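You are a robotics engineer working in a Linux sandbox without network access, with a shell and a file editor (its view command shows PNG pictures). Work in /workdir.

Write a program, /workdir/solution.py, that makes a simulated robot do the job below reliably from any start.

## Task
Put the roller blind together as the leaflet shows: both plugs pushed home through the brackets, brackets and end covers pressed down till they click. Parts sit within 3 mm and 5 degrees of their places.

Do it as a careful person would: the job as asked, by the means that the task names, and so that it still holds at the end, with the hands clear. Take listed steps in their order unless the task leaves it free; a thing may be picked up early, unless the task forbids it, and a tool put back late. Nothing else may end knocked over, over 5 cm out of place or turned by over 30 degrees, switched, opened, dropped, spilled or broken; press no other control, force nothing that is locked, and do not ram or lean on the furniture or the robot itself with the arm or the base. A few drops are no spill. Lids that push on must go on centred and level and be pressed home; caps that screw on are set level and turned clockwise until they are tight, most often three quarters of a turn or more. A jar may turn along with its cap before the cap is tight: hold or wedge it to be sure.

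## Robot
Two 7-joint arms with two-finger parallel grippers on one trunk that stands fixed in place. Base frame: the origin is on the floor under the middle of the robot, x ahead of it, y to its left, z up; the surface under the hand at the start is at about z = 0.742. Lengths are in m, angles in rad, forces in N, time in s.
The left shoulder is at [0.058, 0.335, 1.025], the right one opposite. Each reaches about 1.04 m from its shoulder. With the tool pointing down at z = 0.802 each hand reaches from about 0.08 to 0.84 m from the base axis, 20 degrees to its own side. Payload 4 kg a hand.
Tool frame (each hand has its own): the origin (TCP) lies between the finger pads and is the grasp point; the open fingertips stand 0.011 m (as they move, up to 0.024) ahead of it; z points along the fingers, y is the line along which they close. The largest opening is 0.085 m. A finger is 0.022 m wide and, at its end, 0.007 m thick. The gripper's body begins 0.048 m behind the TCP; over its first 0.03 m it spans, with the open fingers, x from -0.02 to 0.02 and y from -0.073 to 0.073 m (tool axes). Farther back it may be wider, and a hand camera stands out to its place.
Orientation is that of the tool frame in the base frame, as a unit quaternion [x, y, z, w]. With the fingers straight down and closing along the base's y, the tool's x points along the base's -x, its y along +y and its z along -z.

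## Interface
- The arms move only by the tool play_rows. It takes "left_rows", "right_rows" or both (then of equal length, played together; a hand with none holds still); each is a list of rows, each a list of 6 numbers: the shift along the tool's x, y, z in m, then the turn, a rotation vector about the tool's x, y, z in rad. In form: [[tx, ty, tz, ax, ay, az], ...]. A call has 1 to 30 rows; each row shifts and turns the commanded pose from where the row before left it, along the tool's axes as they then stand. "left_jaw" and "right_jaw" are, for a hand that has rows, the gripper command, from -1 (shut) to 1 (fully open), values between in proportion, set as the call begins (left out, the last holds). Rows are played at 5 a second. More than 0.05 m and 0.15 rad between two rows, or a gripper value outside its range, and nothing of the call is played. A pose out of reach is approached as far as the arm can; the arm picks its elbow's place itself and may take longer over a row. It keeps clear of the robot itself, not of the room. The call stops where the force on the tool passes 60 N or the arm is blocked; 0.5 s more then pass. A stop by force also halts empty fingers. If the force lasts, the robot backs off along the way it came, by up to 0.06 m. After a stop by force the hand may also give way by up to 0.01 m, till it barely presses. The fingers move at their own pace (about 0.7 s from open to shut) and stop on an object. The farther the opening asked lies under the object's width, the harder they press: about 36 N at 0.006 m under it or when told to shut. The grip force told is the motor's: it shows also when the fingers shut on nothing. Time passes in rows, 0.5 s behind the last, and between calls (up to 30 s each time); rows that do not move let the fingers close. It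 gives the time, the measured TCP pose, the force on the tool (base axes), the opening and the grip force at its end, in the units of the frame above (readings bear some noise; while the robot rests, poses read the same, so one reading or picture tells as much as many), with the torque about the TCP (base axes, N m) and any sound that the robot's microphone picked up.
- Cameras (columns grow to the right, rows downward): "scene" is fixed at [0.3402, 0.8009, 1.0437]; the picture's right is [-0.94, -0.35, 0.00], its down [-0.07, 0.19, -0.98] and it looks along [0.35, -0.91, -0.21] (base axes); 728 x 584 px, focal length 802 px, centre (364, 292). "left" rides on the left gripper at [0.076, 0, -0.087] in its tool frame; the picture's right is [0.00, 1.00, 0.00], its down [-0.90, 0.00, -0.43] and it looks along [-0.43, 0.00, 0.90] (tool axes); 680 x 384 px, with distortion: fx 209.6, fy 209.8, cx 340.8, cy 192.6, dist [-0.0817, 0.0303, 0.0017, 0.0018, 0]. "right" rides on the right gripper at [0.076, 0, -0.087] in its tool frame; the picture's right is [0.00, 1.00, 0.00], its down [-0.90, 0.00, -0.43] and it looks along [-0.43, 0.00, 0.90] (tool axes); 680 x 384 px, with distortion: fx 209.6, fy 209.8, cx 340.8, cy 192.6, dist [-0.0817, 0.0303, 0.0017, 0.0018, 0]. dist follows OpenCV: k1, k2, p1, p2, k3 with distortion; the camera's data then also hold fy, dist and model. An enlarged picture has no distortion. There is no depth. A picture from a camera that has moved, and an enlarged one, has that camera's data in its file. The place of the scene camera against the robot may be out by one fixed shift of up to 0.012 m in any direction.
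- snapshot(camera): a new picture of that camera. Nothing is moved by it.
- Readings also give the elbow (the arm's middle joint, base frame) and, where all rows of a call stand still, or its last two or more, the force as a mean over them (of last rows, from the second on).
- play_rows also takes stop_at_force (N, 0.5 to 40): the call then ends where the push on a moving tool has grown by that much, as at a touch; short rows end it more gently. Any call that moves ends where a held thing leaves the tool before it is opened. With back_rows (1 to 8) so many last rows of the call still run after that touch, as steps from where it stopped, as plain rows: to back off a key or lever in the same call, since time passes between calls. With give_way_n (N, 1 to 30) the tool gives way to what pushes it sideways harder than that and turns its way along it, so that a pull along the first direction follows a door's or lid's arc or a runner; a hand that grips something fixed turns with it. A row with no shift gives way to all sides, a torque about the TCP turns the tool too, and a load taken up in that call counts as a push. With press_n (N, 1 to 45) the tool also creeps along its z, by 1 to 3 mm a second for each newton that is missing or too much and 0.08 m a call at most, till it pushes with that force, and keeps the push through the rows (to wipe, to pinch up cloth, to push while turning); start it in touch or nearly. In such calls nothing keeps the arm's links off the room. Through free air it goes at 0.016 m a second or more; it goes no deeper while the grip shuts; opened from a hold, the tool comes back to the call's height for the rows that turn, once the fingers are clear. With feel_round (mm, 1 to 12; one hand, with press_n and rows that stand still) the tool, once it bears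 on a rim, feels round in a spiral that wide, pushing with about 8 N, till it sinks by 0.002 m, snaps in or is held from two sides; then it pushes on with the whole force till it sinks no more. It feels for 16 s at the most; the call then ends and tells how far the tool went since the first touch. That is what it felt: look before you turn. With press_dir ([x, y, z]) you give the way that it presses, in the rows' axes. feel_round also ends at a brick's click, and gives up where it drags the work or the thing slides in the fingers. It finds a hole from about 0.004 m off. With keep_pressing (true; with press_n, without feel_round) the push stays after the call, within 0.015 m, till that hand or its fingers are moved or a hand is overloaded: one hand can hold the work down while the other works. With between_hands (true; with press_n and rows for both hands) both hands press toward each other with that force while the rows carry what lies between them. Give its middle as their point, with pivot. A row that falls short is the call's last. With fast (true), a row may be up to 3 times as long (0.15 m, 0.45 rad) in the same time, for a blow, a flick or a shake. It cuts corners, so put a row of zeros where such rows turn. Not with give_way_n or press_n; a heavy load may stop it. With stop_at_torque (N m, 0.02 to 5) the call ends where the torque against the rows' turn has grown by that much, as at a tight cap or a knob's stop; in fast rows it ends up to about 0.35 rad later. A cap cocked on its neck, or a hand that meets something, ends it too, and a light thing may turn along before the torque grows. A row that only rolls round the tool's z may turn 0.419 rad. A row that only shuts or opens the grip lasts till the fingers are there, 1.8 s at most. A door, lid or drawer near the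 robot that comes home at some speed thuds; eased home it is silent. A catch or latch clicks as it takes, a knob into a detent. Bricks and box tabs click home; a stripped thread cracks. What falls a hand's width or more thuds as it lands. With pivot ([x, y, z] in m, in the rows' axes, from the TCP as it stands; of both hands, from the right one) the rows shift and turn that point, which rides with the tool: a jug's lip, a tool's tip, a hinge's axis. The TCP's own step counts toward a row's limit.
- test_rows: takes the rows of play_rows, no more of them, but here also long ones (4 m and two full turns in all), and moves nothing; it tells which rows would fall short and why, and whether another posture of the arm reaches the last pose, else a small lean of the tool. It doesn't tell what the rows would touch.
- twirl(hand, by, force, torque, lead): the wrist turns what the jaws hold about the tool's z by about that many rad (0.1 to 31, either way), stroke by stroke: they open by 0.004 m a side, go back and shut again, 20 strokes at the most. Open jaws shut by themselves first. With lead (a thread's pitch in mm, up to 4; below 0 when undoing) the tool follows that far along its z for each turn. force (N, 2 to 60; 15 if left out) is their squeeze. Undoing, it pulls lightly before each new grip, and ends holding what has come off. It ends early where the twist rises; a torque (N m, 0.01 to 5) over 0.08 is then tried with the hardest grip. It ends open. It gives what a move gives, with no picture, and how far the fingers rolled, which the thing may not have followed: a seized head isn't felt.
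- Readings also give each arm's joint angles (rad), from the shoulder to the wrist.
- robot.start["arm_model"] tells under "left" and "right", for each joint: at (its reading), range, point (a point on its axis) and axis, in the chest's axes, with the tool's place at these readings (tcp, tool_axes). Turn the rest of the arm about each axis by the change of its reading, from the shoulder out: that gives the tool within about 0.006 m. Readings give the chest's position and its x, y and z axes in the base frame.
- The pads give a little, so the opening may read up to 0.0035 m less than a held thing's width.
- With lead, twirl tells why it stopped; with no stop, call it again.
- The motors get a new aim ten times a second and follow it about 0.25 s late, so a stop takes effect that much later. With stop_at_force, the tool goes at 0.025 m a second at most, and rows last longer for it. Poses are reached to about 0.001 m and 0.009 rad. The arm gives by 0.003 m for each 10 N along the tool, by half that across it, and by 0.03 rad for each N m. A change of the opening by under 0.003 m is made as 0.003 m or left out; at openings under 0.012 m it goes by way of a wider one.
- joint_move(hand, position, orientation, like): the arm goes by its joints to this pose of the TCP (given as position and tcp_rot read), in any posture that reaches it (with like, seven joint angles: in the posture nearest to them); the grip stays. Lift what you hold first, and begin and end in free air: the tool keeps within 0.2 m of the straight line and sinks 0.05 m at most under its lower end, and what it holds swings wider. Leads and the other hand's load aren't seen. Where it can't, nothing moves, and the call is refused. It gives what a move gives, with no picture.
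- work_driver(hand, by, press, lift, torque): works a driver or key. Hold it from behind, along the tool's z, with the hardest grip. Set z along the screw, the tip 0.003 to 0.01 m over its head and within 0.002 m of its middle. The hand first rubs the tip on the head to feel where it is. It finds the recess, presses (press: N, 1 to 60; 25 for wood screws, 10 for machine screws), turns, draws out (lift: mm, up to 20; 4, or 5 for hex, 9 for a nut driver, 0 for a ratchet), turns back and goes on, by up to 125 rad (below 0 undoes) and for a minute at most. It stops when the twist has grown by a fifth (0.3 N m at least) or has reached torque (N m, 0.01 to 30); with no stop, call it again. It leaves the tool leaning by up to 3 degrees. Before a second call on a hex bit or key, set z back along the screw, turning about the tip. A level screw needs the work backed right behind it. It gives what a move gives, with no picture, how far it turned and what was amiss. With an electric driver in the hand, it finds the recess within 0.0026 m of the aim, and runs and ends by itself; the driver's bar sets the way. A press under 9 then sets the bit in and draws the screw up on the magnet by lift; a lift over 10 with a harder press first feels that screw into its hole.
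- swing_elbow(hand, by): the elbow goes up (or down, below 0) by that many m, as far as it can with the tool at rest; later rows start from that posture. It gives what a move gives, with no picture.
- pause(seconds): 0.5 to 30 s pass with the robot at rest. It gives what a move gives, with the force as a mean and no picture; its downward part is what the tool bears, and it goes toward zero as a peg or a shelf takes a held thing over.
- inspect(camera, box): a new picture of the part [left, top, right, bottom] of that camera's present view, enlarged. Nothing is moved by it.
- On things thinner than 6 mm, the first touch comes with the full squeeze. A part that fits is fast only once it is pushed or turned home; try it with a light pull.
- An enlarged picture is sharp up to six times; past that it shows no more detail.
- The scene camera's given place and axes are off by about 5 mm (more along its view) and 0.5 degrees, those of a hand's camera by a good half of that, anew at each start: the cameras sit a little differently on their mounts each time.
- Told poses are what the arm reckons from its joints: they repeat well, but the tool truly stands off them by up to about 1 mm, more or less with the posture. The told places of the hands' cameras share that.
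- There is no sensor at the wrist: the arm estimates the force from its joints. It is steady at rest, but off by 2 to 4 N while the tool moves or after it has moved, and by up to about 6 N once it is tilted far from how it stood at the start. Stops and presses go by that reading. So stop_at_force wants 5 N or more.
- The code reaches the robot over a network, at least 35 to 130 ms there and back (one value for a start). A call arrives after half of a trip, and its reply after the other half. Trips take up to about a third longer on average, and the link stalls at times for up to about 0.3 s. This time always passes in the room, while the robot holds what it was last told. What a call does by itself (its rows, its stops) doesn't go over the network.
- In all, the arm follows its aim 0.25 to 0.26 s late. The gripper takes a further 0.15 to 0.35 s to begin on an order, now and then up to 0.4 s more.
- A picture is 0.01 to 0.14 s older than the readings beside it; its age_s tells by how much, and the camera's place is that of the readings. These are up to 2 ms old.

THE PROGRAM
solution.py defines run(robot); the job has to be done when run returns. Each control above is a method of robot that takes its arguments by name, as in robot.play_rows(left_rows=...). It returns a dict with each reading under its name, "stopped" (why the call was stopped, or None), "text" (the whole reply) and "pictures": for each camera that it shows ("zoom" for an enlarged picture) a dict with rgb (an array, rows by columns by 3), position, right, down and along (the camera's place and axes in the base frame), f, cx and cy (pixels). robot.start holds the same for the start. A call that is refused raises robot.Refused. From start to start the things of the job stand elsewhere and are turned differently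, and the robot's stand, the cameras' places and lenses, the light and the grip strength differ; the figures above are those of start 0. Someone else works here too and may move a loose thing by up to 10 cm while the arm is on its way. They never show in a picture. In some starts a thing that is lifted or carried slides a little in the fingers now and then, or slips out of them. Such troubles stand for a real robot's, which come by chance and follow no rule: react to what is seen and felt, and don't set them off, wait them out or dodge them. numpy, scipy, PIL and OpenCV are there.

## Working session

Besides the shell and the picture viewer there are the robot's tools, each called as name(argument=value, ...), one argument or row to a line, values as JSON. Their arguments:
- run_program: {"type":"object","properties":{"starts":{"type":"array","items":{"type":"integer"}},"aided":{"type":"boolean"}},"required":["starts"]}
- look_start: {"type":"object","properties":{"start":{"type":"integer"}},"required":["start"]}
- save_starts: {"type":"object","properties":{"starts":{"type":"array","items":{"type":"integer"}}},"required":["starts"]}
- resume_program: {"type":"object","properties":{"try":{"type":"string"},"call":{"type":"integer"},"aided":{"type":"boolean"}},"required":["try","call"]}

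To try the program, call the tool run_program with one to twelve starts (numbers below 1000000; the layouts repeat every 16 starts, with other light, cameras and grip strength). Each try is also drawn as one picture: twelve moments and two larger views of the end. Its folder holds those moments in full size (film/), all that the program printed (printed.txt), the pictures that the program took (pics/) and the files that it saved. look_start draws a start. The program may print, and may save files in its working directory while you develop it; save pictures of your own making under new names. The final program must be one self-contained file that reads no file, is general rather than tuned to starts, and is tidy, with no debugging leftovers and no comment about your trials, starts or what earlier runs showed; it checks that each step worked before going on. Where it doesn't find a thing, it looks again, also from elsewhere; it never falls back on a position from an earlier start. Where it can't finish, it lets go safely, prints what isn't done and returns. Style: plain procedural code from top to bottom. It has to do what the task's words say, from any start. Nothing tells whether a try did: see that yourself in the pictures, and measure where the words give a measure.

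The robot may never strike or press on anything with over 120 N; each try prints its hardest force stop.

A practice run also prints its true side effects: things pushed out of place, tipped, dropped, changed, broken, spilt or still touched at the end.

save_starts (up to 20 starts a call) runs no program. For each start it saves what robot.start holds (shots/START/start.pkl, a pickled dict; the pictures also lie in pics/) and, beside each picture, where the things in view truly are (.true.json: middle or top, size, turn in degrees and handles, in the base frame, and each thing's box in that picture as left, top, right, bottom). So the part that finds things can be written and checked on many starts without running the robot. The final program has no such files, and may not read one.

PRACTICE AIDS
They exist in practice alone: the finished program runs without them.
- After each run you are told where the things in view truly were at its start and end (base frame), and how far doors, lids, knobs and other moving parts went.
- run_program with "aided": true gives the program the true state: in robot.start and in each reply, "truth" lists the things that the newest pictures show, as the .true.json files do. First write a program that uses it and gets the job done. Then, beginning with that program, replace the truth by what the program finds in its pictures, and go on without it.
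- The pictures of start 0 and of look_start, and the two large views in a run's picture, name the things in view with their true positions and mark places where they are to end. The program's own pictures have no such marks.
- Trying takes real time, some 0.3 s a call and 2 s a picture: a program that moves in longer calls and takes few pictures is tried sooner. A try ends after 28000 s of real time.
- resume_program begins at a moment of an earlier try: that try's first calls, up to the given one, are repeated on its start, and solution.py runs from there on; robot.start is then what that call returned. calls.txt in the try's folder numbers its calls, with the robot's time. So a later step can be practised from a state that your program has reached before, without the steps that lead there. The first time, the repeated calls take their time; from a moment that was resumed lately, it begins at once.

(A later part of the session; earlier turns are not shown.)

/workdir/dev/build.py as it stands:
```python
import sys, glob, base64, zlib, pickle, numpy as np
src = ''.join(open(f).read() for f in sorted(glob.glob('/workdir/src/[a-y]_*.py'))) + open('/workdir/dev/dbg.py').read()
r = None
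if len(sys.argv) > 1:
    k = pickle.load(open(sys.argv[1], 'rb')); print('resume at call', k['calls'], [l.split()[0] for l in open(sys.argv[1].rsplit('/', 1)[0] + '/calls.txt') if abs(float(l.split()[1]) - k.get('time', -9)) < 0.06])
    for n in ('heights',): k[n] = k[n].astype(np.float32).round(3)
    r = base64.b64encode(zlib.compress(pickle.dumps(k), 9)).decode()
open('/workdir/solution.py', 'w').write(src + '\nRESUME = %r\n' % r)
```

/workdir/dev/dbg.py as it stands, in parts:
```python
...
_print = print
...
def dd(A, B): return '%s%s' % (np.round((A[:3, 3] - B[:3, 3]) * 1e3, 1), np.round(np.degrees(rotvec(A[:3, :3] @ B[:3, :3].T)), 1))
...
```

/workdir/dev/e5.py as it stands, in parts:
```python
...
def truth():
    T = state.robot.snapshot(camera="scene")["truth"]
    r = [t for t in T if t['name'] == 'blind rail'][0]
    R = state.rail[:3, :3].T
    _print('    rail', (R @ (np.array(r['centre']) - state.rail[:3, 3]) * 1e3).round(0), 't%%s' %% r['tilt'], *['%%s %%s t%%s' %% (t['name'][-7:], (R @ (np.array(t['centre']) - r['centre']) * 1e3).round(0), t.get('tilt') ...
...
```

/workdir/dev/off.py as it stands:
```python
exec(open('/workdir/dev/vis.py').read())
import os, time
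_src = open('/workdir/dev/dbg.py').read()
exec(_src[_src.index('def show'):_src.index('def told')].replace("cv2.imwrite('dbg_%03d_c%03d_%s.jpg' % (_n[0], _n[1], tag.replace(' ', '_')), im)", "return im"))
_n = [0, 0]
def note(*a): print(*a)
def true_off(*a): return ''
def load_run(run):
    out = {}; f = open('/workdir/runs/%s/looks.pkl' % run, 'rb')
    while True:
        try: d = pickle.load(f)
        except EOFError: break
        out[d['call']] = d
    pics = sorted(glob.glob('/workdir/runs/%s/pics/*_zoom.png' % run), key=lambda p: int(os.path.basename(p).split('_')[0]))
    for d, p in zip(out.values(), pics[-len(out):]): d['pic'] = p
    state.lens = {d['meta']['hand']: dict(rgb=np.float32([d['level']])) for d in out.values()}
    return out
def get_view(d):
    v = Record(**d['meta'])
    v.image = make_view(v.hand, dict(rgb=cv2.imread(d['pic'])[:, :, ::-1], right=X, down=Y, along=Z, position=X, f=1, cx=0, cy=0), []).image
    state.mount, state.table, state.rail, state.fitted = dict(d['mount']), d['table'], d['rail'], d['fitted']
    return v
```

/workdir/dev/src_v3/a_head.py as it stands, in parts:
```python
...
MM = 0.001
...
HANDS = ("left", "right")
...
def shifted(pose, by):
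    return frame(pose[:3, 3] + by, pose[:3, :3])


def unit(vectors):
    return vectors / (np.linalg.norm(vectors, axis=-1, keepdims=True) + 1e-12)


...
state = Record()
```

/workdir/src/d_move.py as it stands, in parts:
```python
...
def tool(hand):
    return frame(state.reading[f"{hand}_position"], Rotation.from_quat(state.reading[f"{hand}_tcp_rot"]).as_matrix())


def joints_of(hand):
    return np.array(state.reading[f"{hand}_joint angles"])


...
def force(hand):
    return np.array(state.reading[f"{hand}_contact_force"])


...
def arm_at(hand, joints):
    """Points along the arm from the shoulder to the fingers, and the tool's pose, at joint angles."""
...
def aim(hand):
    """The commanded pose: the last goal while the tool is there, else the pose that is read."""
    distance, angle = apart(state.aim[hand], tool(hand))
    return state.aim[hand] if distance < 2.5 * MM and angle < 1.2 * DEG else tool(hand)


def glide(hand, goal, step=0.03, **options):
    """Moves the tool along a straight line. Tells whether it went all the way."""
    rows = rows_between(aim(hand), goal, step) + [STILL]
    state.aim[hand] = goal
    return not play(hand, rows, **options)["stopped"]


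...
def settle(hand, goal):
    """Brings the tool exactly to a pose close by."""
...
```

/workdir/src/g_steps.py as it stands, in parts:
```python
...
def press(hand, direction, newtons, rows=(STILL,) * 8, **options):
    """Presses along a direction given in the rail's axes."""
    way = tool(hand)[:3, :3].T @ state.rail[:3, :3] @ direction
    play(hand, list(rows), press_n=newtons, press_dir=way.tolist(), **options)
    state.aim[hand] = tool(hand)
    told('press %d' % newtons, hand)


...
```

resume_program(
  try="030_start4",
  call=319,
  aided=true,
)

```text
start 4: the program ran to its end; ended at 716 s after 12 calls; force stops 0; side effects: blind roller is still touched; blind idle plug is still touched; picture: runs/031_start4/film.png
truly, at the start (base frame, m): blind rail middle [0.528, 0.101, 0.743], turned -90.0 degrees; blind roller middle [0.326, 0.065, 0.756], turned -85.0 degrees; spring plug middle [0.538, 0.362, 0.75], turned 152.0 degrees; idle plug middle [0.403, -0.097, 0.751], turned -8.0 degrees; blind bracket middle [0.64, 0.172, 0.765], turned -89.0 degrees; blind bracket middle [0.641, 0.122, 0.765], turned -89.0 degrees; end cover middle [0.639, 0.028, 0.746], turned 154.0 degrees; end cover middle [0.621, -0.193, 0.746], turned 54.0 degrees; plug rest middle [0.399, 0.356, 0.741], turned 93.0 degrees; roller rest middle [0.392, 0.101, 0.739], turned -87.0 degrees; plug rest middle [0.425, -0.165, 0.741], turned -87.0 degrees; bracket rest middle [0.64, 0.147, 0.74], turned -89.0 degrees; roller blind leaflet middle [0.811, 0.117, 0.866], turned -89.0 degrees; backup power module middle [0.418, -0.318, 0.752], turned -87.0 degrees
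truly, at the end (base frame, m): blind rail middle [0.53, 0.111, 0.743], turned -88.0 degrees; blind roller middle [0.53, 0.111, 0.769], turned -88.0 degrees; spring plug middle [0.525, 0.267, 0.769], turned -88.0 degrees; idle plug middle [0.537, -0.076, 0.769], turned -90.0 degrees; blind bracket middle [0.524, 0.285, 0.765], turned -88.0 degrees; blind bracket middle [0.537, -0.063, 0.765], turned -88.0 degrees; end cover middle [0.639, 0.028, 0.746], turned 154.0 degrees; end cover middle [0.621, -0.193, 0.746], turned 54.0 degrees; bracket rest middle [0.641, 0.147, 0.74], turned -88.0 degrees; plug rest middle [0.425, -0.165, 0.741], turned -87.0 degrees; roller rest middle [0.392, 0.101, 0.739], turned -87.0 degrees; data module middle [0.508, -0.314, 0.752], turned -87.0 degrees; switch module middle [0.598, -0.309, 0.752], turned -87.0 degrees; backup power module middle [0.418, -0.318, 0.752], turned -87.0 degrees; roller blind leaflet middle [0.811, 0.117, 0.866], turned -89.0 degrees; plug rest middle [0.399, 0.356, 0.741], turned 93.0 degrees
    rail [-3. -1. -6.] t0 ng plug [-156.    1.   26.] t8 le plug [195.  -0.  27.] t26 bracket [-174.    1.   22.] t0 bracket [175.   0.  22.] t0
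8 25.4 [7. 1. 2.][-2.6  0.7 -0.2][ 0.  -0.2  0.1] [-2. -0. -4.][-2.4  0.2  0. ][0.1 0.1 0.2] 
13 25.5 [13.  3.  5.][-6.   1.6  0.1][ 0.  -0.3 -0.2] [-7.  0. -4.][-5.9  0.9 -0.2][0.  0.4 0.3] 
17 23.7 [16. -0.  4.][-10.7   3.    0.3][ 0.  -0.5 -0.3] [-11.   1.  -3.][-8.9  1.9  0.3][0.  0.6 0.5] POP
21 22.1 [22.  2.  5.][-14.6   3.5   0. ][ 0.1 -0.8 -0.5] [-15.  -0.  -3.][-11.2   2.2  -0.1][-0.3  0.7  0.6] POP
    rail [-14.   1.  -6.] t0 ng plug [-156.   -1.   26.] t8 le plug [191.   1.  27.] t26 bracket [-175.   -0.   22.] t0 bracket [173.   1.  22.] t1
24 18.8 [23.  0.  4.][-19.4   3.9   0.1][ 0.1 -0.9 -0.7] [-18.  -1.  -2.][-12.6   2.6   0. ][-0.3  0.8  0.6] POP
27 18.2 [27.  2.  2.][-22.    4.8   0.2][ 0.2 -1.  -0.9] [-19.  -0.  -2.][-14.6   3.2   0. ][-0.2  0.9  0.8] POP
    rail [-18.   3.  -6.] t0 ng plug [-156.   -1.   26.] t8 le plug [188.   2.  27.] t26 bracket [-174.   -1.   22.] t0 bracket [174.   1.  22.] t1
30 17.8 [30.  2.  3.][-24.1   5.5   0.1][ 0.2 -1.1 -1. ] [-23.  -0.   0.][-16.3   3.9   0.3][-0.3  1.2  0.9] POP
33 17.5 [33.  1.  5.][-27.7   7.    0.1][ 0.3 -1.4 -1.2] [-27.   0.  -0.][-19.5   4.4   0.6][-0.2  1.2  1. ] POP
    rail [-23.   4.  -6.] t0 ng plug [-156.   -2.   26.] t8 le plug [187.   3.  26.] t26 bracket [-174.   -2.   22.] t0 bracket [174.   3.  22.] t1
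```

```bash
cd /workdir && cat > /tmp/x.py <<'EOF'
def experiment():
    hand, other, end, to_go = "right", "left", 1, 25.6 * MM
    start = {h: tool(h) for h in HANDS}; R = state.rail[:3, :3].T
    span = lambda: end * (tool(hand) - tool(other))[:3, 3] @ state.rail[:3, 0]
    at_home = span() - to_go
    def p(tag): _print(tag, '%.1f' % (1e3 * (span() - at_home)), *['%s%s' % ((R @ force(h)).round(0), (R @ (tool(h) - start[h])[:3, 3] * 1e3).round(1)) for h in (hand, other)], 'POP' * state.pops)
    for dy, dz in ((0, 0), (0, -0.6), (0, 0.6), (0, -1.2), (0, 1.2), (0.7, 0), (-0.7, 0)):
        base = shifted(start[hand], R.T @ np.array([2, dy, dz]) * MM)
        glide(hand, base); settle(hand, base)
        glide(hand, shifted(aim(hand), R.T @ X * -8 * MM), 1 * MM); p((dy, dz))
        glide(hand, shifted(aim(hand), R.T @ X * 8 * MM), 2 * MM)
    truth()
EOF
python3 dev/e5.py 030_start4 4 312 /tmp/x.py
```

```text
resume at call 282 ['282']
```

resume_program(
  try="030_start4",
  call=319,
  aided=true,
)

```text
start 4: the program ran to its end; ended at 753 s after 50 calls; force stops 0; side effects: blind roller is still touched; blind idle plug is still touched; picture: runs/032_start4/film.png
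truly, at the start (base frame, m): blind rail middle [0.528, 0.101, 0.743], turned -90.0 degrees; blind roller middle [0.326, 0.065, 0.756], turned -85.0 degrees; spring plug middle [0.538, 0.362, 0.75], turned 152.0 degrees; idle plug middle [0.403, -0.097, 0.751], turned -8.0 degrees; blind bracket middle [0.64, 0.172, 0.765], turned -89.0 degrees; blind bracket middle [0.641, 0.122, 0.765], turned -89.0 degrees; end cover middle [0.639, 0.028, 0.746], turned 154.0 degrees; end cover middle [0.621, -0.193, 0.746], turned 54.0 degrees; plug rest middle [0.399, 0.356, 0.741], turned 93.0 degrees; roller rest middle [0.392, 0.101, 0.739], turned -87.0 degrees; plug rest middle [0.425, -0.165, 0.741], turned -87.0 degrees; bracket rest middle [0.64, 0.147, 0.74], turned -89.0 degrees; roller blind leaflet middle [0.811, 0.117, 0.866], turned -89.0 degrees; backup power module middle [0.418, -0.318, 0.752], turned -87.0 degrees
truly, at the end (base frame, m): blind rail middle [0.526, 0.09, 0.743], turned -89.0 degrees; blind roller middle [0.527, 0.09, 0.77], turned -89.0 degrees; spring plug middle [0.524, 0.246, 0.769], turned -89.0 degrees; idle plug middle [0.529, -0.105, 0.77], turned -89.0 degrees; blind bracket middle [0.523, 0.264, 0.765], turned -89.0 degrees; blind bracket middle [0.529, -0.085, 0.765], turned -89.0 degrees; end cover middle [0.639, 0.028, 0.746], turned 154.0 degrees; end cover middle [0.621, -0.193, 0.746], turned 54.0 degrees; plug rest middle [0.425, -0.165, 0.741], turned -87.0 degrees; bracket rest middle [0.641, 0.147, 0.74], turned -88.0 degrees; roller rest middle [0.392, 0.101, 0.739], turned -87.0 degrees; data module middle [0.508, -0.314, 0.752], turned -87.0 degrees; switch module middle [0.598, -0.309, 0.752], turned -87.0 degrees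; backup power module middle [0.418, -0.318, 0.752], turned -87.0 degrees; power module middle [0.512, -0.393, 0.752], turned -87.0 degrees; screen module middle [0.602, -0.389, 0.752], turned -87.0 degrees
(0, 0) 25.3 [7. 1. 2.][-2.4  1.3  0.3] [-2. -0. -6.][-2.1  0.3  0.3] 
(0, -0.6) 25.9 [7. 0. 3.][-0.3  1.3 -1.4] [-0.  0. -5.][-0.6  0.4  0.3] 
(0, 0.6) 25.4 [8. 1. 1.][-2.5  1.1 -0.1] [-3. -1. -5.][-2.3  0.5  0.2] 
(0, -1.2) 25.2 [7. 1. 2.][-2.3  1.7 -0.3] [-2.  0. -3.][-1.9  0.2  0.3] 
(0, 1.2) 25.3 [ 7.  2. -2.][-2.6  1.3  0.3] [-2. -0. -4.][-2.3  0.6  0.2] 
(0.7, 0) 25.5 [5. 1. 5.][-1.6  1.1 -0.3] [-2. -1. -4.][-1.5  0.2  0.6] 
(-0.7, 0) 25.1 [ 5.  2. -1.][-2.3  0.7  0.3] [-2. -1. -2.][-1.8  0.7  0.4] 
    rail [-2. -1. -6.] t0 ng plug [-156.    1.   26.] t8 le plug [195.  -1.  27.] t26 bracket [-174.    1.   22.] t0 bracket [175.  -1.  22.] t0
```

```bash
cd /workdir && grep -E " 57[89]\.. s" runs/030_start14/calls.txt; cat > /tmp/x.py <<'EOF'
def yielding(hand, w):
    joints = joints_of(hand)
    rates = np.array([arm_at(hand, joints + step)[1][:3, 3] - arm_at(hand, joints)[1][:3, 3] for step in 1e-4 * np.eye(7)]) / 1e-4
    return rates.T @ np.diag([1, 1, 1, 1, w, w, w]) @ rates
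def experiment():
    hand = "left"; start = tool(hand); _print(joints_of(hand), force(hand))
    for w in (1, 3): C = yielding(hand, w); _print(w, C.round(3).tolist(), np.linalg.solve(C, Z) / np.linalg.solve(C, Z)[2])
    way = state.rail[:3, :3].T @ unit(yielding(hand, 1) @ -Z)
    for newtons in (8, 12, 16, 20, 26, 32, 40):
        press(hand, way, newtons)
        _print(newtons, force(hand), dd(tool(hand), start), state.clicks)
    press(hand, way, 2)
    truth()
EOF
python3 dev/e5.py 030_start14 3 236 /tmp/x.py
```

```text
239 579.2 s play_rows
resume at call 170 ['169']
```

```bash
cd /workdir; ls; wc -l src/*.py; cat /tmp/x.py; ls runs | tail -20
```

```text
dev
keep
pics
runs
shots
solution.py
src
start0
   95 src/a_head.py
  144 src/b_shapes.py
  155 src/c_fit.py
  103 src/d_kinds.py
  319 src/d_move.py
  274 src/e_find.py
  249 src/f_handle.py
  384 src/g_steps.py
 1723 total
def yielding(hand, w):
    joints = joints_of(hand)
    rates = np.array([arm_at(hand, joints + step)[1][:3, 3] - arm_at(hand, joints)[1][:3, 3] for step in 1e-4 * np.eye(7)]) / 1e-4
    return rates.T @ np.diag([1, 1, 1, 1, w, w, w]) @ rates
def experiment():
    hand = "left"; start = tool(hand); _print(joints_of(hand), force(hand))
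    for w in (1, 3): C = yielding(hand, w); _print(w, C.round(3).tolist(), np.linalg.solve(C, Z) / np.linalg.solve(C, Z)[2])
    way = state.rail[:3, :3].T @ unit(yielding(hand, 1) @ -Z)
    for newtons in (8, 12, 16, 20, 26, 32, 40):
        press(hand, way, newtons)
        _print(newtons, force(hand), dd(tool(hand), start), state.clicks)
    press(hand, way, 2)
    truth()
025_start24
026_start24
027_start10
027_start11
027_start12
027_start14
027_start19
027_start24
028_start10
029_start11
030_start0
030_start1
030_start14
030_start2
030_start4
030_start5
030_start6
030_start7
031_start4
032_start4
```

```bash
cd /workdir; cat src/g_steps.py
```

```text
# ---------------------------------------------------------------- fitting the parts

IN_HAND = [3 * MM, 0.6 * MM, 3 * MM, DEG, 6 * DEG, DEG]
RAIL_PLAY = [4 * MM, 4 * MM, 0.8 * MM, 0.02 * DEG, 0.02 * DEG, 0.7 * DEG]
SLIDES = (0, 3, -3, 6, -6, 9, -9)


def work_spot(name, end):
    """The point that has to be seen while a part goes in, in the base frame."""
    along, height = {"bracket": (SLOT, 0.02), "roller": (SLOT - 0.01, 0.04), "cover": (SLOT + 0.006, 0.05)}.get(name, (SLOT + 0.02, AXIS))
    return apply(state.rail, (end * along, 0, height))


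def bring_helper(end, across):
    """Brings the free hand's camera to where it sees the held part and its seat across a hand's present view."""
    grip = state.grip
    spot, holder = work_spot(grip.name, end), tool(grip.hand)
    other_sight = unit(apply(tool(across), CAMERA[:3, 3]) - spot)
    points = apply(holder @ grip.held, grip.form.points[::10])
    points = apply(inv(holder), points[np.linalg.norm(points - spot, axis=1) < 0.09])
    solids = [brick(*box) for box in hand_boxes(gap(grip.hand))]
    telling = {"bracket": (X, 0.5), "roller": (Y, 0.75), "cover": (Y, 0.8)}.get(grip.name, (Y, 0.7))

    def dislike(eye):
        sight = unit(eye - spot)
        return (4 * hidden(points, apply(inv(holder), eye), solids, 3 * MM).mean() + 2 * (sight @ other_sight) ** 2
                + 6 * max(sight @ other_sight - 0.75, 0) + 3 * max(telling[1] - abs(sight @ state.rail[:3, :3] @ telling[0]), 0))

    go_to_see(OTHER[grip.hand], spot, 0.27, dislike)


def fit_with_assembly(guesses, views, start, slides):
    """Fits a part along with the assembly: first the assembly from places along the rail, then each guess of the part."""
    form = assembly()
    for view in views:
        view.hiders += loose_hiders()

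    def attempt(guess, pose, reach=start):
        bodies = [Record(**vars(guess)), body(form, frame((*pose[:2, 3], state.table + RAIL_HEIGHT), level(pose)[:3, :3]), RAIL_PLAY)]
        fit(bodies, views, reach)
        return bodies

    best = max((attempt(guesses[0], state.rail @ frame(slide * MM * X)) for slide in slides), key=lambda bodies: bodies[1].share)
    if best[1].share < 0.75:
        best = max([best] + [attempt(best[0], best[1].pose @ frame(slide * MM * Y), 1.2 * MM) for slide in SLIDES[1:5]],
                   key=lambda bodies: bodies[1].share)
    best = max([best] + [attempt(guess, best[1].pose) for guess in guesses[1:]], key=lambda bodies: bodies[0].share + bodies[1].share)
    for view in views: dump('fit', view, best)
    note('fit %.2f %.2f' % (best[0].share, best[1].share), 'rail', dd(best[1].pose, state.rail), truth_line(*best))
    if best[1].share < 0.55:
        raise Failed("the rail is not where it was")
    state.rail = best[1].pose
    return best[0]


def measure(end, widely):
    """Finds how the part lies in the hand and where the assembly is, from both hands' cameras.
    The hand that holds the roller can't see its ends, so the other hand looks from two places."""
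    grip = state.grip
    spot, holder, helper = work_spot(grip.name, end), tool(grip.hand), OTHER[grip.hand]
    views = [look(helper, spot, 0.06) if grip.name == "roller" else look(grip.hand, spot, 0.05)]
    if grip.name == "roller":
        bring_helper(end, helper)
    views.append(look(helper, spot, 0.06))
    slips = [SAME] + [frame(-drop * MM * holder[2, :3], rot(turn * DEG * Y)) for drop, turn in ((4, 0), (8, 0), (0, 7), (0, -7)) if widely]
    guesses = [body(grip.form, holder @ slip @ grip.held, IN_HAND, holder[:3, :3]) for slip in slips]
    part = fit_with_assembly(guesses, views, (2.5 if widely else 1.2) * MM, SLIDES if widely else SLIDES[:1])
    note('held', dd(inv(holder) @ part.pose, grip.held))
    if part.share < 0.5 or abs(gap(grip.hand) - grip.grasp.width) > grip.grasp.give:
        raise Failed(f"the {grip.name} has shifted in the fingers")
    grip.held = inv(holder) @ part.pose


def over_seat(seat, offset):
    """The tool pose that holds the part at an offset from its seat, both in the rail's frame."""
    pose = state.rail @ shifted(seat, offset)
    if "plug" in state.grip.name or state.grip.name == "roller":
        across = pose[:3, :3].T @ state.grip.level @ state.grip.held[:3, 1]
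        pose = pose @ frame(axes=rot(np.arctan2(across[2], across[1]) * X))
    return pose @ inv(state.grip.held)


def approach(name, end, entry):
    """Carries the held part to where it enters, an offset from its seat. Gives the seat's twin that it aims at."""
    grip = state.grip
    cost, pose = easiest(grip.hand, name, state.rail @ seat_of(name, end), grip.held, grip.grasp.opening, known_points())
    if cost == np.inf:
        raise Failed(f"the {name} can't be fitted as it is held")
    seat, grip.level = inv(state.rail) @ pose, (pose @ inv(grip.held))[:3, :3]
    clear = entry + 0.015 * unit(entry) + 0.006 * Z
    park(OTHER[grip.hand])
    travel(grip.hand, over_seat(seat, clear), pose @ inv(grip.held))
    bring_helper(end or -SIDE[OTHER[grip.hand]], grip.hand)
    measure(end or -SIDE[OTHER[grip.hand]], True)
    return seat


def align(seat, end, entry):
    """Brings the held part exactly to where it enters."""
    grip = state.grip
    for attempt in range(4):
        goal = over_seat(seat, entry)
        glide(grip.hand, goal, 0.01)
        settle(grip.hand, goal)
        measure(end or -SIDE[OTHER[grip.hand]], attempt == 0)
        if apart(goal, over_seat(seat, entry))[0] < 0.8 * MM:
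            break
    settle(grip.hand, over_seat(seat, entry))


def short_of(seat):
    """Where the held part is against its seat, in the rail's axes."""
    return (inv(state.rail) @ tool(state.grip.hand) @ state.grip.held)[:3, 3] - seat[:3, 3]


def nudge(hand, by, step=0.01, **options):
    """Moves the tool by a step given in the rail's axes."""
    return glide(hand, shifted(aim(hand), state.rail[:3, :3] @ by), step, **options)


def press(hand, direction, newtons, rows=(STILL,) * 8, **options):
    """Presses along a direction given in the rail's axes."""
    way = tool(hand)[:3, :3].T @ state.rail[:3, :3] @ direction
    play(hand, list(rows), press_n=newtons, press_dir=way.tolist(), **options)
    state.aim[hand] = tool(hand)
    told('press %d' % newtons, hand)


def lower(seat, aside=np.zeros(3)):
    """Lowers the held part toward its seat till it bears on something. Tells how high over the seat it is."""
    hand = state.grip.hand
    state.clicks = 0
    feel(hand, aim(hand) @ inv(tool(hand)) @ over_seat(seat, aside), 1.2 * MM)
    told('lowered', hand); note(short_of(seat) * 1e3)
    return short_of(seat)[2]


def press_till_click(hand, forces):
    """Presses down harder and harder till a click has been heard."""
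    for newtons in forces:
        if not state.clicks:
            press(hand, -Z, newtons)
    press(hand, -Z, 2)


def easiest_pose(hand, poses, opening):
    """The easiest of some tool poses given in the rail's frame."""
    obstacles = known_points()
    return min((state.rail @ pose for pose in poses), key=lambda pose: effort(hand, pose, opening, obstacles))


def press_down(name, end):
    """Presses on the top of a part with the shut fingertips."""
    hand = "right" if end == RIGHT_END else "left"
    top = apply(seat_of(name, end), (KINDS[name].form.points[:, 2].max() + 0.02) * Z)
    rise(hand)
    park(OTHER[hand])
    jaws(hand, 0)
    goal = easiest_pose(hand, [frame(top, upright(yaw, lean, HALF / 2)) @ frame(-fingertip(0) * Z)
                               for yaw in (0, HALF) for lean in (0, 0.2)], 0.0)
    travel(hand, goal)
    earlier, state.clicks = state.clicks, 0
    feel(hand, shifted(goal, -0.02 * Z), 1.2 * MM)
    told('tip touch', hand, goal)
    press_till_click(hand, (20, 32, 45))
    state.clicks += earlier
    nudge(hand, 0.05 * Z)


def find_at_seat(name, end):
    """Looks from two places for a part at its seat. Gives it with its shift from there, in the rail's axes, and its turn."""
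    seat, views = seat_of(name, end), []
    hand = "right" if end == RIGHT_END else "left"
    spot = apply(state.rail, (-SIDE[hand] * SLOT, 0, AXIS))
    rise(hand)
    park(OTHER[hand])
    jaws(hand, WIDEST)
    for side in unit(np.array([(0.15 * SIDE[hand], -0.8, 0.6), (-0.35 * SIDE[hand], 0.35, 0.85)])):
        go_to_see(hand, spot, 0.22, lambda eye: 6 - 6 * unit(eye - spot) @ state.rail[:3, :3] @ side)
        views.append(look(hand, spot, 0.055))
    outward, most = (end * X, KINDS[name].form.points[:, 0].max()) if "plug" in name else (Z, 0.01)
    guesses = [body(KINDS[name].form, state.rail @ shifted(seat, by * outward), [3 * MM] * 3 + [3 * DEG] * 3) for by in np.arange(0, most, 4 * MM)]
    part = fit_with_assembly(guesses, views, 2.5 * MM, SLIDES)
    note('off seat', dd(inv(state.rail) @ part.pose, seat), 'clicks', state.clicks)
    if part.share < 0.55:
        state.placed = False
        raise Failed(f"the {name} is not to be seen at its place")
    part.name, part.shift, part.turn = name, (inv(state.rail) @ part.pose - seat)[:3, 3], apart(part.pose, state.rail @ seat)[1]
    return part


def leave_placed(height):
    hand = state.grip.hand
    release()
    state.placed = True
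    nudge(hand, height * Z)


def place_bracket(end):
    hand, entry = state.grip.hand, 0.012 * Z
    seat = approach("bracket", end, entry)
    for _ in range(3):
        align(seat, end, entry)
        lower(seat)
        press_till_click(hand, (10, 16, 24) if short_of(seat)[2] < 3 * MM else (10, 16))
        note(short_of(seat) * 1e3)
        if state.clicks or short_of(seat)[2] < 3 * MM:
            return leave_placed(0.06)
        nudge(hand, 1.3 * entry - short_of(seat))
    raise Failed("the bracket doesn't go into its slot")


def place_roller(end):
    hand, entry = state.grip.hand, 0.042 * Z
    seat = approach("roller", end, entry)
    for _ in range(3):
        align(seat, end, entry)
        if lower(seat) < 3 * MM:
            return leave_placed(0.08)
        nudge(hand, 1.1 * entry - short_of(seat), 0.004)
    raise Failed("the roller doesn't go between the brackets")


def over_roller(hand, end):
    """Brings the open hand over the middle of the fitted roller, leaning toward an end. Gives the pose in which it grips."""
    middle, grasp = seat_of("roller", 0) @ (SAME if end == LEFT_END else TURNED), KINDS["roller"].grasps[0]
    goal = easiest_pose(hand, [middle @ roll @ frame(axes=rot(lean * DEG * Y)) @ grasp.pose for roll in ROLLS for lean in (20, 35)], grasp.opening)
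    rise(hand)
    jaws(hand, grasp.opening)
    travel(hand, shifted(goal, 0.05 * Z), goal)
    return goal


def drive_plug(hand, end, to_go, axis, swing):
    """Pushes a gripped plug in against the other hand, which holds the roller, and lets go of both.
    The plug sits tight, so it is turned to and fro meanwhile, about an axis of the rail."""
    other, start = OTHER[hand], tool(hand)

    def span():
        return end * (tool(hand) - tool(other))[:3, 3] @ state.rail[:3, 0]

    at_home, left, newtons = span() - to_go, [np.inf] * 4 + [to_go], 13
    pivot = apply(inv(start) @ state.rail, (end * (SLOT + to_go), 0, AXIS)) * [1, 0, 1]
    for way in (1, -1, -1, 1) * 25:
        turn = start[:3, :3].T @ state.rail[:3, :3] @ axis * way * (swing if left[-1] > 6 * MM else swing / 2)
        press(hand, -end * X, newtons, [[0, 0, 0, *(turn / 4)]] * 4, pivot=pivot.tolist())
        left.append(span() - at_home)
        note('to go %.1f' % (1e3 * left[-1]), force(other))
        there = left[-1] < -3 * MM or left[-1] < 0.5 * MM and left[-3] - left[-1] < 0.5 * MM
        if there or newtons > 20 and left[-5] - left[-1] < 0.6 * MM:
            break
        if left[-2] - left[-1] < MM:
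            newtons = min(newtons + 2, 21)
    press(hand, -end * X, 1, [STILL] * 15)
    state.rail = state.rail @ frame(((tool(hand) - start)[:3, 3] @ state.rail[:3, 0] + end * (to_go - max(span() - at_home, 0))) * X)
    state.grip, state.placed = None, True
    jaws(other, KINDS["roller"].grasps[0].opening)
    jaws(hand, KINDS["idle plug"].grasps[0].opening)
    nudge(hand, end * 4 * MM * X)
    nudge(hand, 0.06 * Z)


def place_plug(end):
    hand, name = state.grip.hand, state.grip.name
    entry = end * (state.grip.form.points[:, 0].max() + 3 * MM) * X
    seat = approach(name, end, entry)
    align(seat, end, entry)
    backing = over_roller(OTHER[hand], end)
    nudge(hand, -end * 6 * MM * X, 1.2 * MM, stop_at_force=6)
    told('fed', hand); note(short_of(seat) * 1e3)
    try:
        close_on(OTHER[hand], backing, KINDS["roller"].grasps[0], "roller")
    except Failed:
        nudge(hand, end * 0.015 * X)
        raise
    nudge(OTHER[hand], (AXIS + 0.5 * MM - seat_of("roller", 0)[2, 3]) * Z)
    drive_plug(hand, end, end * short_of(seat)[0], X, 12 * DEG)


def place_cover(end):
    """The lips under the cover's top may catch on the bracket or on the plug's head; then it is shifted a little."""
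    hand, entry = state.grip.hand, 0.05 * Z - end * 0.5 * MM * X
    seat = approach("cover", end, entry)
    for _ in range(3):
        align(seat, end, entry)
        for attempt, inward in enumerate((0.5, 1.5, -0.7, 2.5)):
            aside = -end * inward * MM * X
            if attempt > 0:
                settle(hand, over_seat(seat, aside + 9 * MM * Z))
            if lower(seat, aside) > 7 * MM:
                break
            press_till_click(hand, (12, 20, 28))
            note(short_of(seat) * 1e3)
            if state.clicks or short_of(seat)[2] < 1.8 * MM:
                return leave_placed(0.07)
        nudge(hand, (0.055 - short_of(seat)[2]) * Z, 0.004)
    raise Failed("the cover doesn't go over the bracket")


def secure_clip(name, end):
    """Sees that a bracket or a cover sits down and has clicked. One that sits askew is taken off and set again."""
    for attempt in range(4):
        part = find_at_seat(name, end)
        if np.linalg.norm(part.shift) < 1.8 * MM and part.turn < 3.5 * DEG and (state.clicks or attempt > 1 and part.shift[2] < 0.5 * MM):
            return
        if np.linalg.norm(part.shift) < 2.8 * MM:
            press_down(name, end)
        else:
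            fetch(part, end)
            PLACE[name](end)
    raise Failed(f"the {name} doesn't click home")


def secure_roller(name, end):
    part = find_at_seat(name, end)
    if np.linalg.norm(apply(inv(state.rail) @ part.pose, -SLOT * X) - apply(seat_of(name, end), -SLOT * X)) > 3 * MM:
        fetch(part, end)
        raise Failed("the roller doesn't lie in its cradle")


def secure_plug(name, end):
    """Sees that a plug's head lies against the bracket; if not, grips it again and pushes.
    If something was heard to pop meanwhile, the brackets are pressed down again."""
    hand, grasps = fitting_hands(name, end)[0], KINDS[name].grasps
    for attempt in range(4):
        to_go = end * find_at_seat(name, end).shift[0]
        if to_go < 0.7 * MM:
            for each in (LEFT_END, RIGHT_END) if state.pops else ():
                press_down("bracket", each)
            state.pops = 0
            return
        plug = shifted(seat_of(name, end), end * to_go * X)
        goal = easiest_pose(hand, [plug @ roll @ grasp.pose for roll in ROLLS for grasp in grasps[:2]], grasps[0].opening)
        jaws(hand, grasps[0].opening)
        travel(hand, shifted(goal, 0.05 * Z), goal)
        close_on(OTHER[hand], over_roller(OTHER[hand], end), KINDS["roller"].grasps[0], "roller")
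        close_on(hand, goal, grasps[0], name)
        drive_plug(hand, end, to_go, *((X, 12 * DEG) if attempt % 2 else (Z, 4 * DEG)))
    raise Failed(f"the {name} doesn't go home")


PLACE = {"bracket": place_bracket, "roller": place_roller, "spring plug": place_plug, "idle plug": place_plug, "cover": place_cover}
SECURE = {"bracket": secure_clip, "roller": secure_roller, "spring plug": secure_plug, "idle plug": secure_plug, "cover": secure_clip}
ATTEMPTS = 12


def do_step(name, end):
    """Fetches, places and secures a part. After a mishap it looks the table over again and tries anew."""
    for attempt in range(ATTEMPTS):
        try:
            free_hands()
            if attempt > 0 or state.rail is None:
                survey([name] if state.found else KINDS)
            if not state.placed:
                fetch(confirmed_part(name, end), end)
                PLACE[name](end)
            SECURE[name](name, end)
            state.fitted.append((name, end))
            state.placed = False
            state.last_seen.pop(name, None)
            checkpoint()
            return True
        except (Failed, state.robot.Refused) as trouble:
            print(f"Trying again: {trouble}")
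    return False


def run(robot):
    vars(state).update(robot=robot, reading=robot.start, lens=robot.start["pictures"], mount={hand: SAME for hand in HANDS},
                       table=0.742, levels={}, table_colour={}, heights=np.zeros(MAP.shape[:2]), rail=None, found={},
                       fitted=[], grip=None, placed=False, clicks=0, pops=0, surveys=0,
                       mishaps={hand: [] for hand in HANDS}, refuted=[], last_seen={}, borne=[])
    state.aim = {hand: tool(hand) for hand in HANDS}
    restore()
    for step in STEPS:
        if step not in state.fitted and not do_step(*step):
            print("Not fitted:", ", ".join(name for name, _ in STEPS[len(state.fitted):]))
            break
    for finish in (free_hands, lambda: park("left"), lambda: park("right")):
        try:
            finish()
        except (Failed, robot.Refused) as trouble:
            print(trouble)
```

```bash
cd /workdir; cat src/a_head.py src/d_kinds.py
```

```text
"""Puts the roller blind together: brackets, roller, spring plug, idle plug, end covers.

Parts are found by fitting their edges to enlarged pictures of the hand cameras. Poses are
4 x 4 matrices in the base frame, lengths are in m, angles in rad and forces in N.
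"""
import functools
import itertools
from types import SimpleNamespace as Record

import cv2
import numpy as np
from scipy import linalg, ndimage
from scipy.spatial.transform import Rotation

MM = 0.001
DEG = np.pi / 180
X, Y, Z = np.eye(3)
HANDS = ("left", "right")
OTHER = {"left": "right", "right": "left"}
SIDE = {"left": 1, "right": -1}


class Failed(Exception):
    """A step could not be done."""


class NoWay(Failed):
    """An arm could not get to a pose."""


# ---------------------------------------------------------------- geometry

def rot(vector):
    return Rotation.from_rotvec(vector).as_matrix()


def rotvec(matrix):
    return Rotation.from_matrix(matrix).as_rotvec()


def frame(place=(0, 0, 0), axes=np.eye(3)):
    pose = np.eye(4)
    pose[:3, :3], pose[:3, 3] = axes, place
    return pose


def inv(pose):
    return frame(-pose[:3, :3].T @ pose[:3, 3], pose[:3, :3].T)


def apply(pose, points):
    return np.asarray(points) @ pose[:3, :3].T + pose[:3, 3]


def shifted(pose, by):
    return frame(pose[:3, 3] + by, pose[:3, :3])


def unit(vectors):
    return vectors / (np.linalg.norm(vectors, axis=-1, keepdims=True) + 1e-12)


def wrap(angle):
    return (angle + np.pi) % (2 * np.pi) - np.pi


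def heading(vector):
    return np.arctan2(vector[1], vector[0])


def level(pose):
    return frame(pose[:3, 3], rot(heading(pose[:3, 0]) * Z))


def centre(item):
    return apply(item.pose, (item.form.points.min(axis=0) + item.form.points.max(axis=0)) / 2)


def apart(a, b):
    """The distance and the angle between two poses."""
    return np.linalg.norm(a[:3, 3] - b[:3, 3]), np.linalg.norm(rotvec(a[:3, :3].T @ b[:3, :3]))


# ---------------------------------------------------------------- the robot

SHOULDERS = {hand: np.array([0.058, 0.335 * SIDE[hand], 1.025]) for hand in HANDS}
UPPER_ARM, FOREARM, WRIST_TO_TOOL, TRUNK_CLEARANCE = 0.4208, 0.3143, 0.3095, 0.11
JOINT_LIMITS = np.array([3.054, 2.199, 3.054, 2.531, 3.054, 2.042, 3.054])
WIDEST = 0.085
CAMERA = frame((0.076, 0, -0.087), rot(-25.5 * DEG * Y) @ rot(90 * DEG * Z))
PIXEL_MIDDLE = 0.5
STILL = [0.0] * 6

state = Record()


# ---------------------------------------------------------------- the parts: how they lie, are held and sit

FULL, HALF = 2 * np.pi, np.pi
GREY_BLUENESS = -0.28
GREY, DARK = [(-0.9, 2), (0.4, 9), (-0.7, 0.15)], [(-9, -0.3), (0.5, 9), (-0.7, 0.15)]
BLUE, ORANGE = [(-1.2, 1), (0.9, 9), (-9, 0.05)], [(-2, 0.5), (-99, -0.3), (0.3, 9)]
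LEFT_END, RIGHT_END = -1, 1
RAIL_HEIGHT, SLOT, BRACKET_SEAT, CRADLE, AXIS = 12 * MM, 174.6 * MM, 1.5 * MM, 22.3 * MM, 24.5 * MM


def rest(form, height, pitch=0.0, roll=0.0, turn=FULL, middle=(0, 0, 0), lay=False):
    """A way to rest on the table: the origin height mm up, the middle over the z axis.
    It looks the same after turn. With lay, the part may be put down that way."""
    axes = rot(pitch * DEG * Y) @ rot(roll * DEG * X)
    return Record(form=form, pose=frame((height * Z - axes @ middle * [1, 1, 0]) * MM, axes), turn=turn, lay=lay)


def leanings(form, pitches, rolls=1):
    """Ways in which a part may lean on something."""
    middle = (form.points.min(axis=0) + form.points.max(axis=0)) / 2 / MM
    angles = [(pitch, roll) for pitch in pitches for roll in np.arange(0, 360, 360 / max(1, round(rolls * np.cos(pitch * DEG))))]
    return [rest(form, -np.min(form.points @ (rot(pitch * DEG * Y) @ rot(roll * DEG * X))[2]) / MM, pitch, roll, middle=middle)
            for pitch, roll in angles]


def grasps(tip, closing, angle, width, opening, seats=True):
    """Two grasps, with the camera on either side. The fingertips end at tip (mm) and point along -z,
    turned by an angle about the line of closing. With seats, the part can be fitted in that grasp."""
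    pointing = rot(angle * DEG * closing) @ -Z
    place = np.multiply(tip, MM) - fingertip(width * MM) * pointing
    return [Record(pose=frame(place, np.c_[np.cross(way, pointing), way, pointing]), width=width * MM, opening=opening * MM,
                   give=4 * MM, seats=seats) for way in (closing, -closing)]


def bracket_grasps():
    found = []
    for angle in (0, 15, -15, 30, -30):
        found += grasps((0, 21 * np.sin(angle * DEG), 38 - 21 * np.cos(angle * DEG)), X, angle, 6, 30)
    for side in (-1, 1):
        found += grasps((side * 7.3, 0, 9), Y, side * 38, 43.4, 62) + grasps((-side * 1.2, 0, 13), Y, side * 90, 43.4, 62, False)
    return found


def plug_grasps():
    return grasps((-12.5, 0, -7), Y, 0, 39.1, 56) + grasps((-9.5, 0, -7), Y, -45, 39.1, 56) + grasps((14, 0, -2), Y, 45, 25.8, 56, False)


def cover_grasps():
    found = grasps((0, 0, -3), Y, 0, 51.1, 70)
    for angle in (38, 65, 90, 115, 135):
        tip = (11 * abs(np.cos(angle * DEG)) - 9, 0, -6 * np.cos(angle * DEG))
        found += grasps(tip, Y, angle, 51.1, 70, angle < 45)
    return found + grasps((0, 11, 11), X, -45, 23.8, 45, False)


ROLLS = [frame(axes=rot(angle * DEG * X)) for angle in range(0, 360, 10)]
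SAME, TURNED = np.eye(4), frame(axes=rot(np.pi * Z))
PITCHES = np.linspace(-90, 90, 9)
KINDS = {
    "bracket": Record(form=BRACKET, radius=0.025, colour=DARK, twins=[SAME], grasps=bracket_grasps(),
                      rests=[rest(SUNK_BRACKET, 13.8)] + [rest(BRACKET, 3, pitch, middle=18 * Z, lay=True) for pitch in (90, -90)],
                      leanings=leanings(BRACKET, PITCHES, 14)),
    "roller": Record(form=ROLLER, radius=0.17, colour=BLUE, twins=ROLLS + [TURNED @ roll for roll in ROLLS],
                     grasps=grasps((0, 0, -9), Y, 0, 44, 66)[:1], rests=[rest(ROLLER, 25, turn=HALF)],
                     leanings=leanings(ROLLER, (0, 3, 6, 10))),
    "spring plug": Record(form=SPRING_PLUG, radius=0.035, colour=ORANGE, twins=ROLLS, grasps=plug_grasps(),
                          rests=[rest(SPRING_PLUG, 19.4, 7.3, middle=20 * X, lay=True),
                                 rest(SPRING_PLUG, 12, -90, turn=0.1), rest(SPRING_PLUG, 55, 90, turn=0.1)],
                          leanings=leanings(SPRING_PLUG, range(-75, 76, 15))),
    "idle plug": Record(form=IDLE_PLUG, radius=0.025, colour=GREY, twins=ROLLS, grasps=plug_grasps(),
                        rests=[rest(IDLE_PLUG, 18.9, 14.9, middle=8 * X, lay=True),
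                               rest(IDLE_PLUG, 12, -90, turn=0.1), rest(IDLE_PLUG, 28, 90, turn=0.1)],
                        leanings=leanings(IDLE_PLUG, range(-75, 76, 15))),
    "cover": Record(form=COVER, radius=0.03, colour=GREY, twins=[SAME, TURNED], grasps=cover_grasps(),
                    rests=[rest(COVER, 11.9, 90, lay=True), rest(COVER, 25.5, turn=HALF, lay=True),
                           rest(COVER, 25.5, 0, 90), rest(COVER, 25.5, 0, 180, HALF)],
                    leanings=leanings(COVER, PITCHES[4:], 16)),
}
STEPS = [("bracket", LEFT_END), ("bracket", RIGHT_END), ("roller", 0), ("spring plug", LEFT_END), ("idle plug", RIGHT_END),
         ("cover", LEFT_END), ("cover", RIGHT_END)]


def on_rail():
    """The steps whose parts are on the rail, the last one perhaps not yet secured."""
    return STEPS[:len(state.fitted) + state.placed]


def seat_of(name, end):
    """Where a part belongs, in the rail's frame: x toward the robot's right, y away from the robot."""
    if name == "bracket":
        return frame((end * SLOT, 0, BRACKET_SEAT))
    if name == "roller":
        left, right = (AXIS if plug in on_rail() else CRADLE for plug in STEPS[3:5])
        return frame((left + right) / 2 * Z, rot((left - right) / (2 * SLOT) * Y))
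    if name == "cover":
        return frame((end * (SLOT + 6 * MM), 0, 25.5 * MM))
    return frame((end * (SLOT + 3 * MM), 0, AXIS)) @ (SAME if end == LEFT_END else TURNED)


def assembly():
    """The rail with the parts that have been fitted to it."""
    return joined([(RAIL, SAME)] + [(KINDS[name].form, seat_of(name, end)) for name, end in state.fitted])
```

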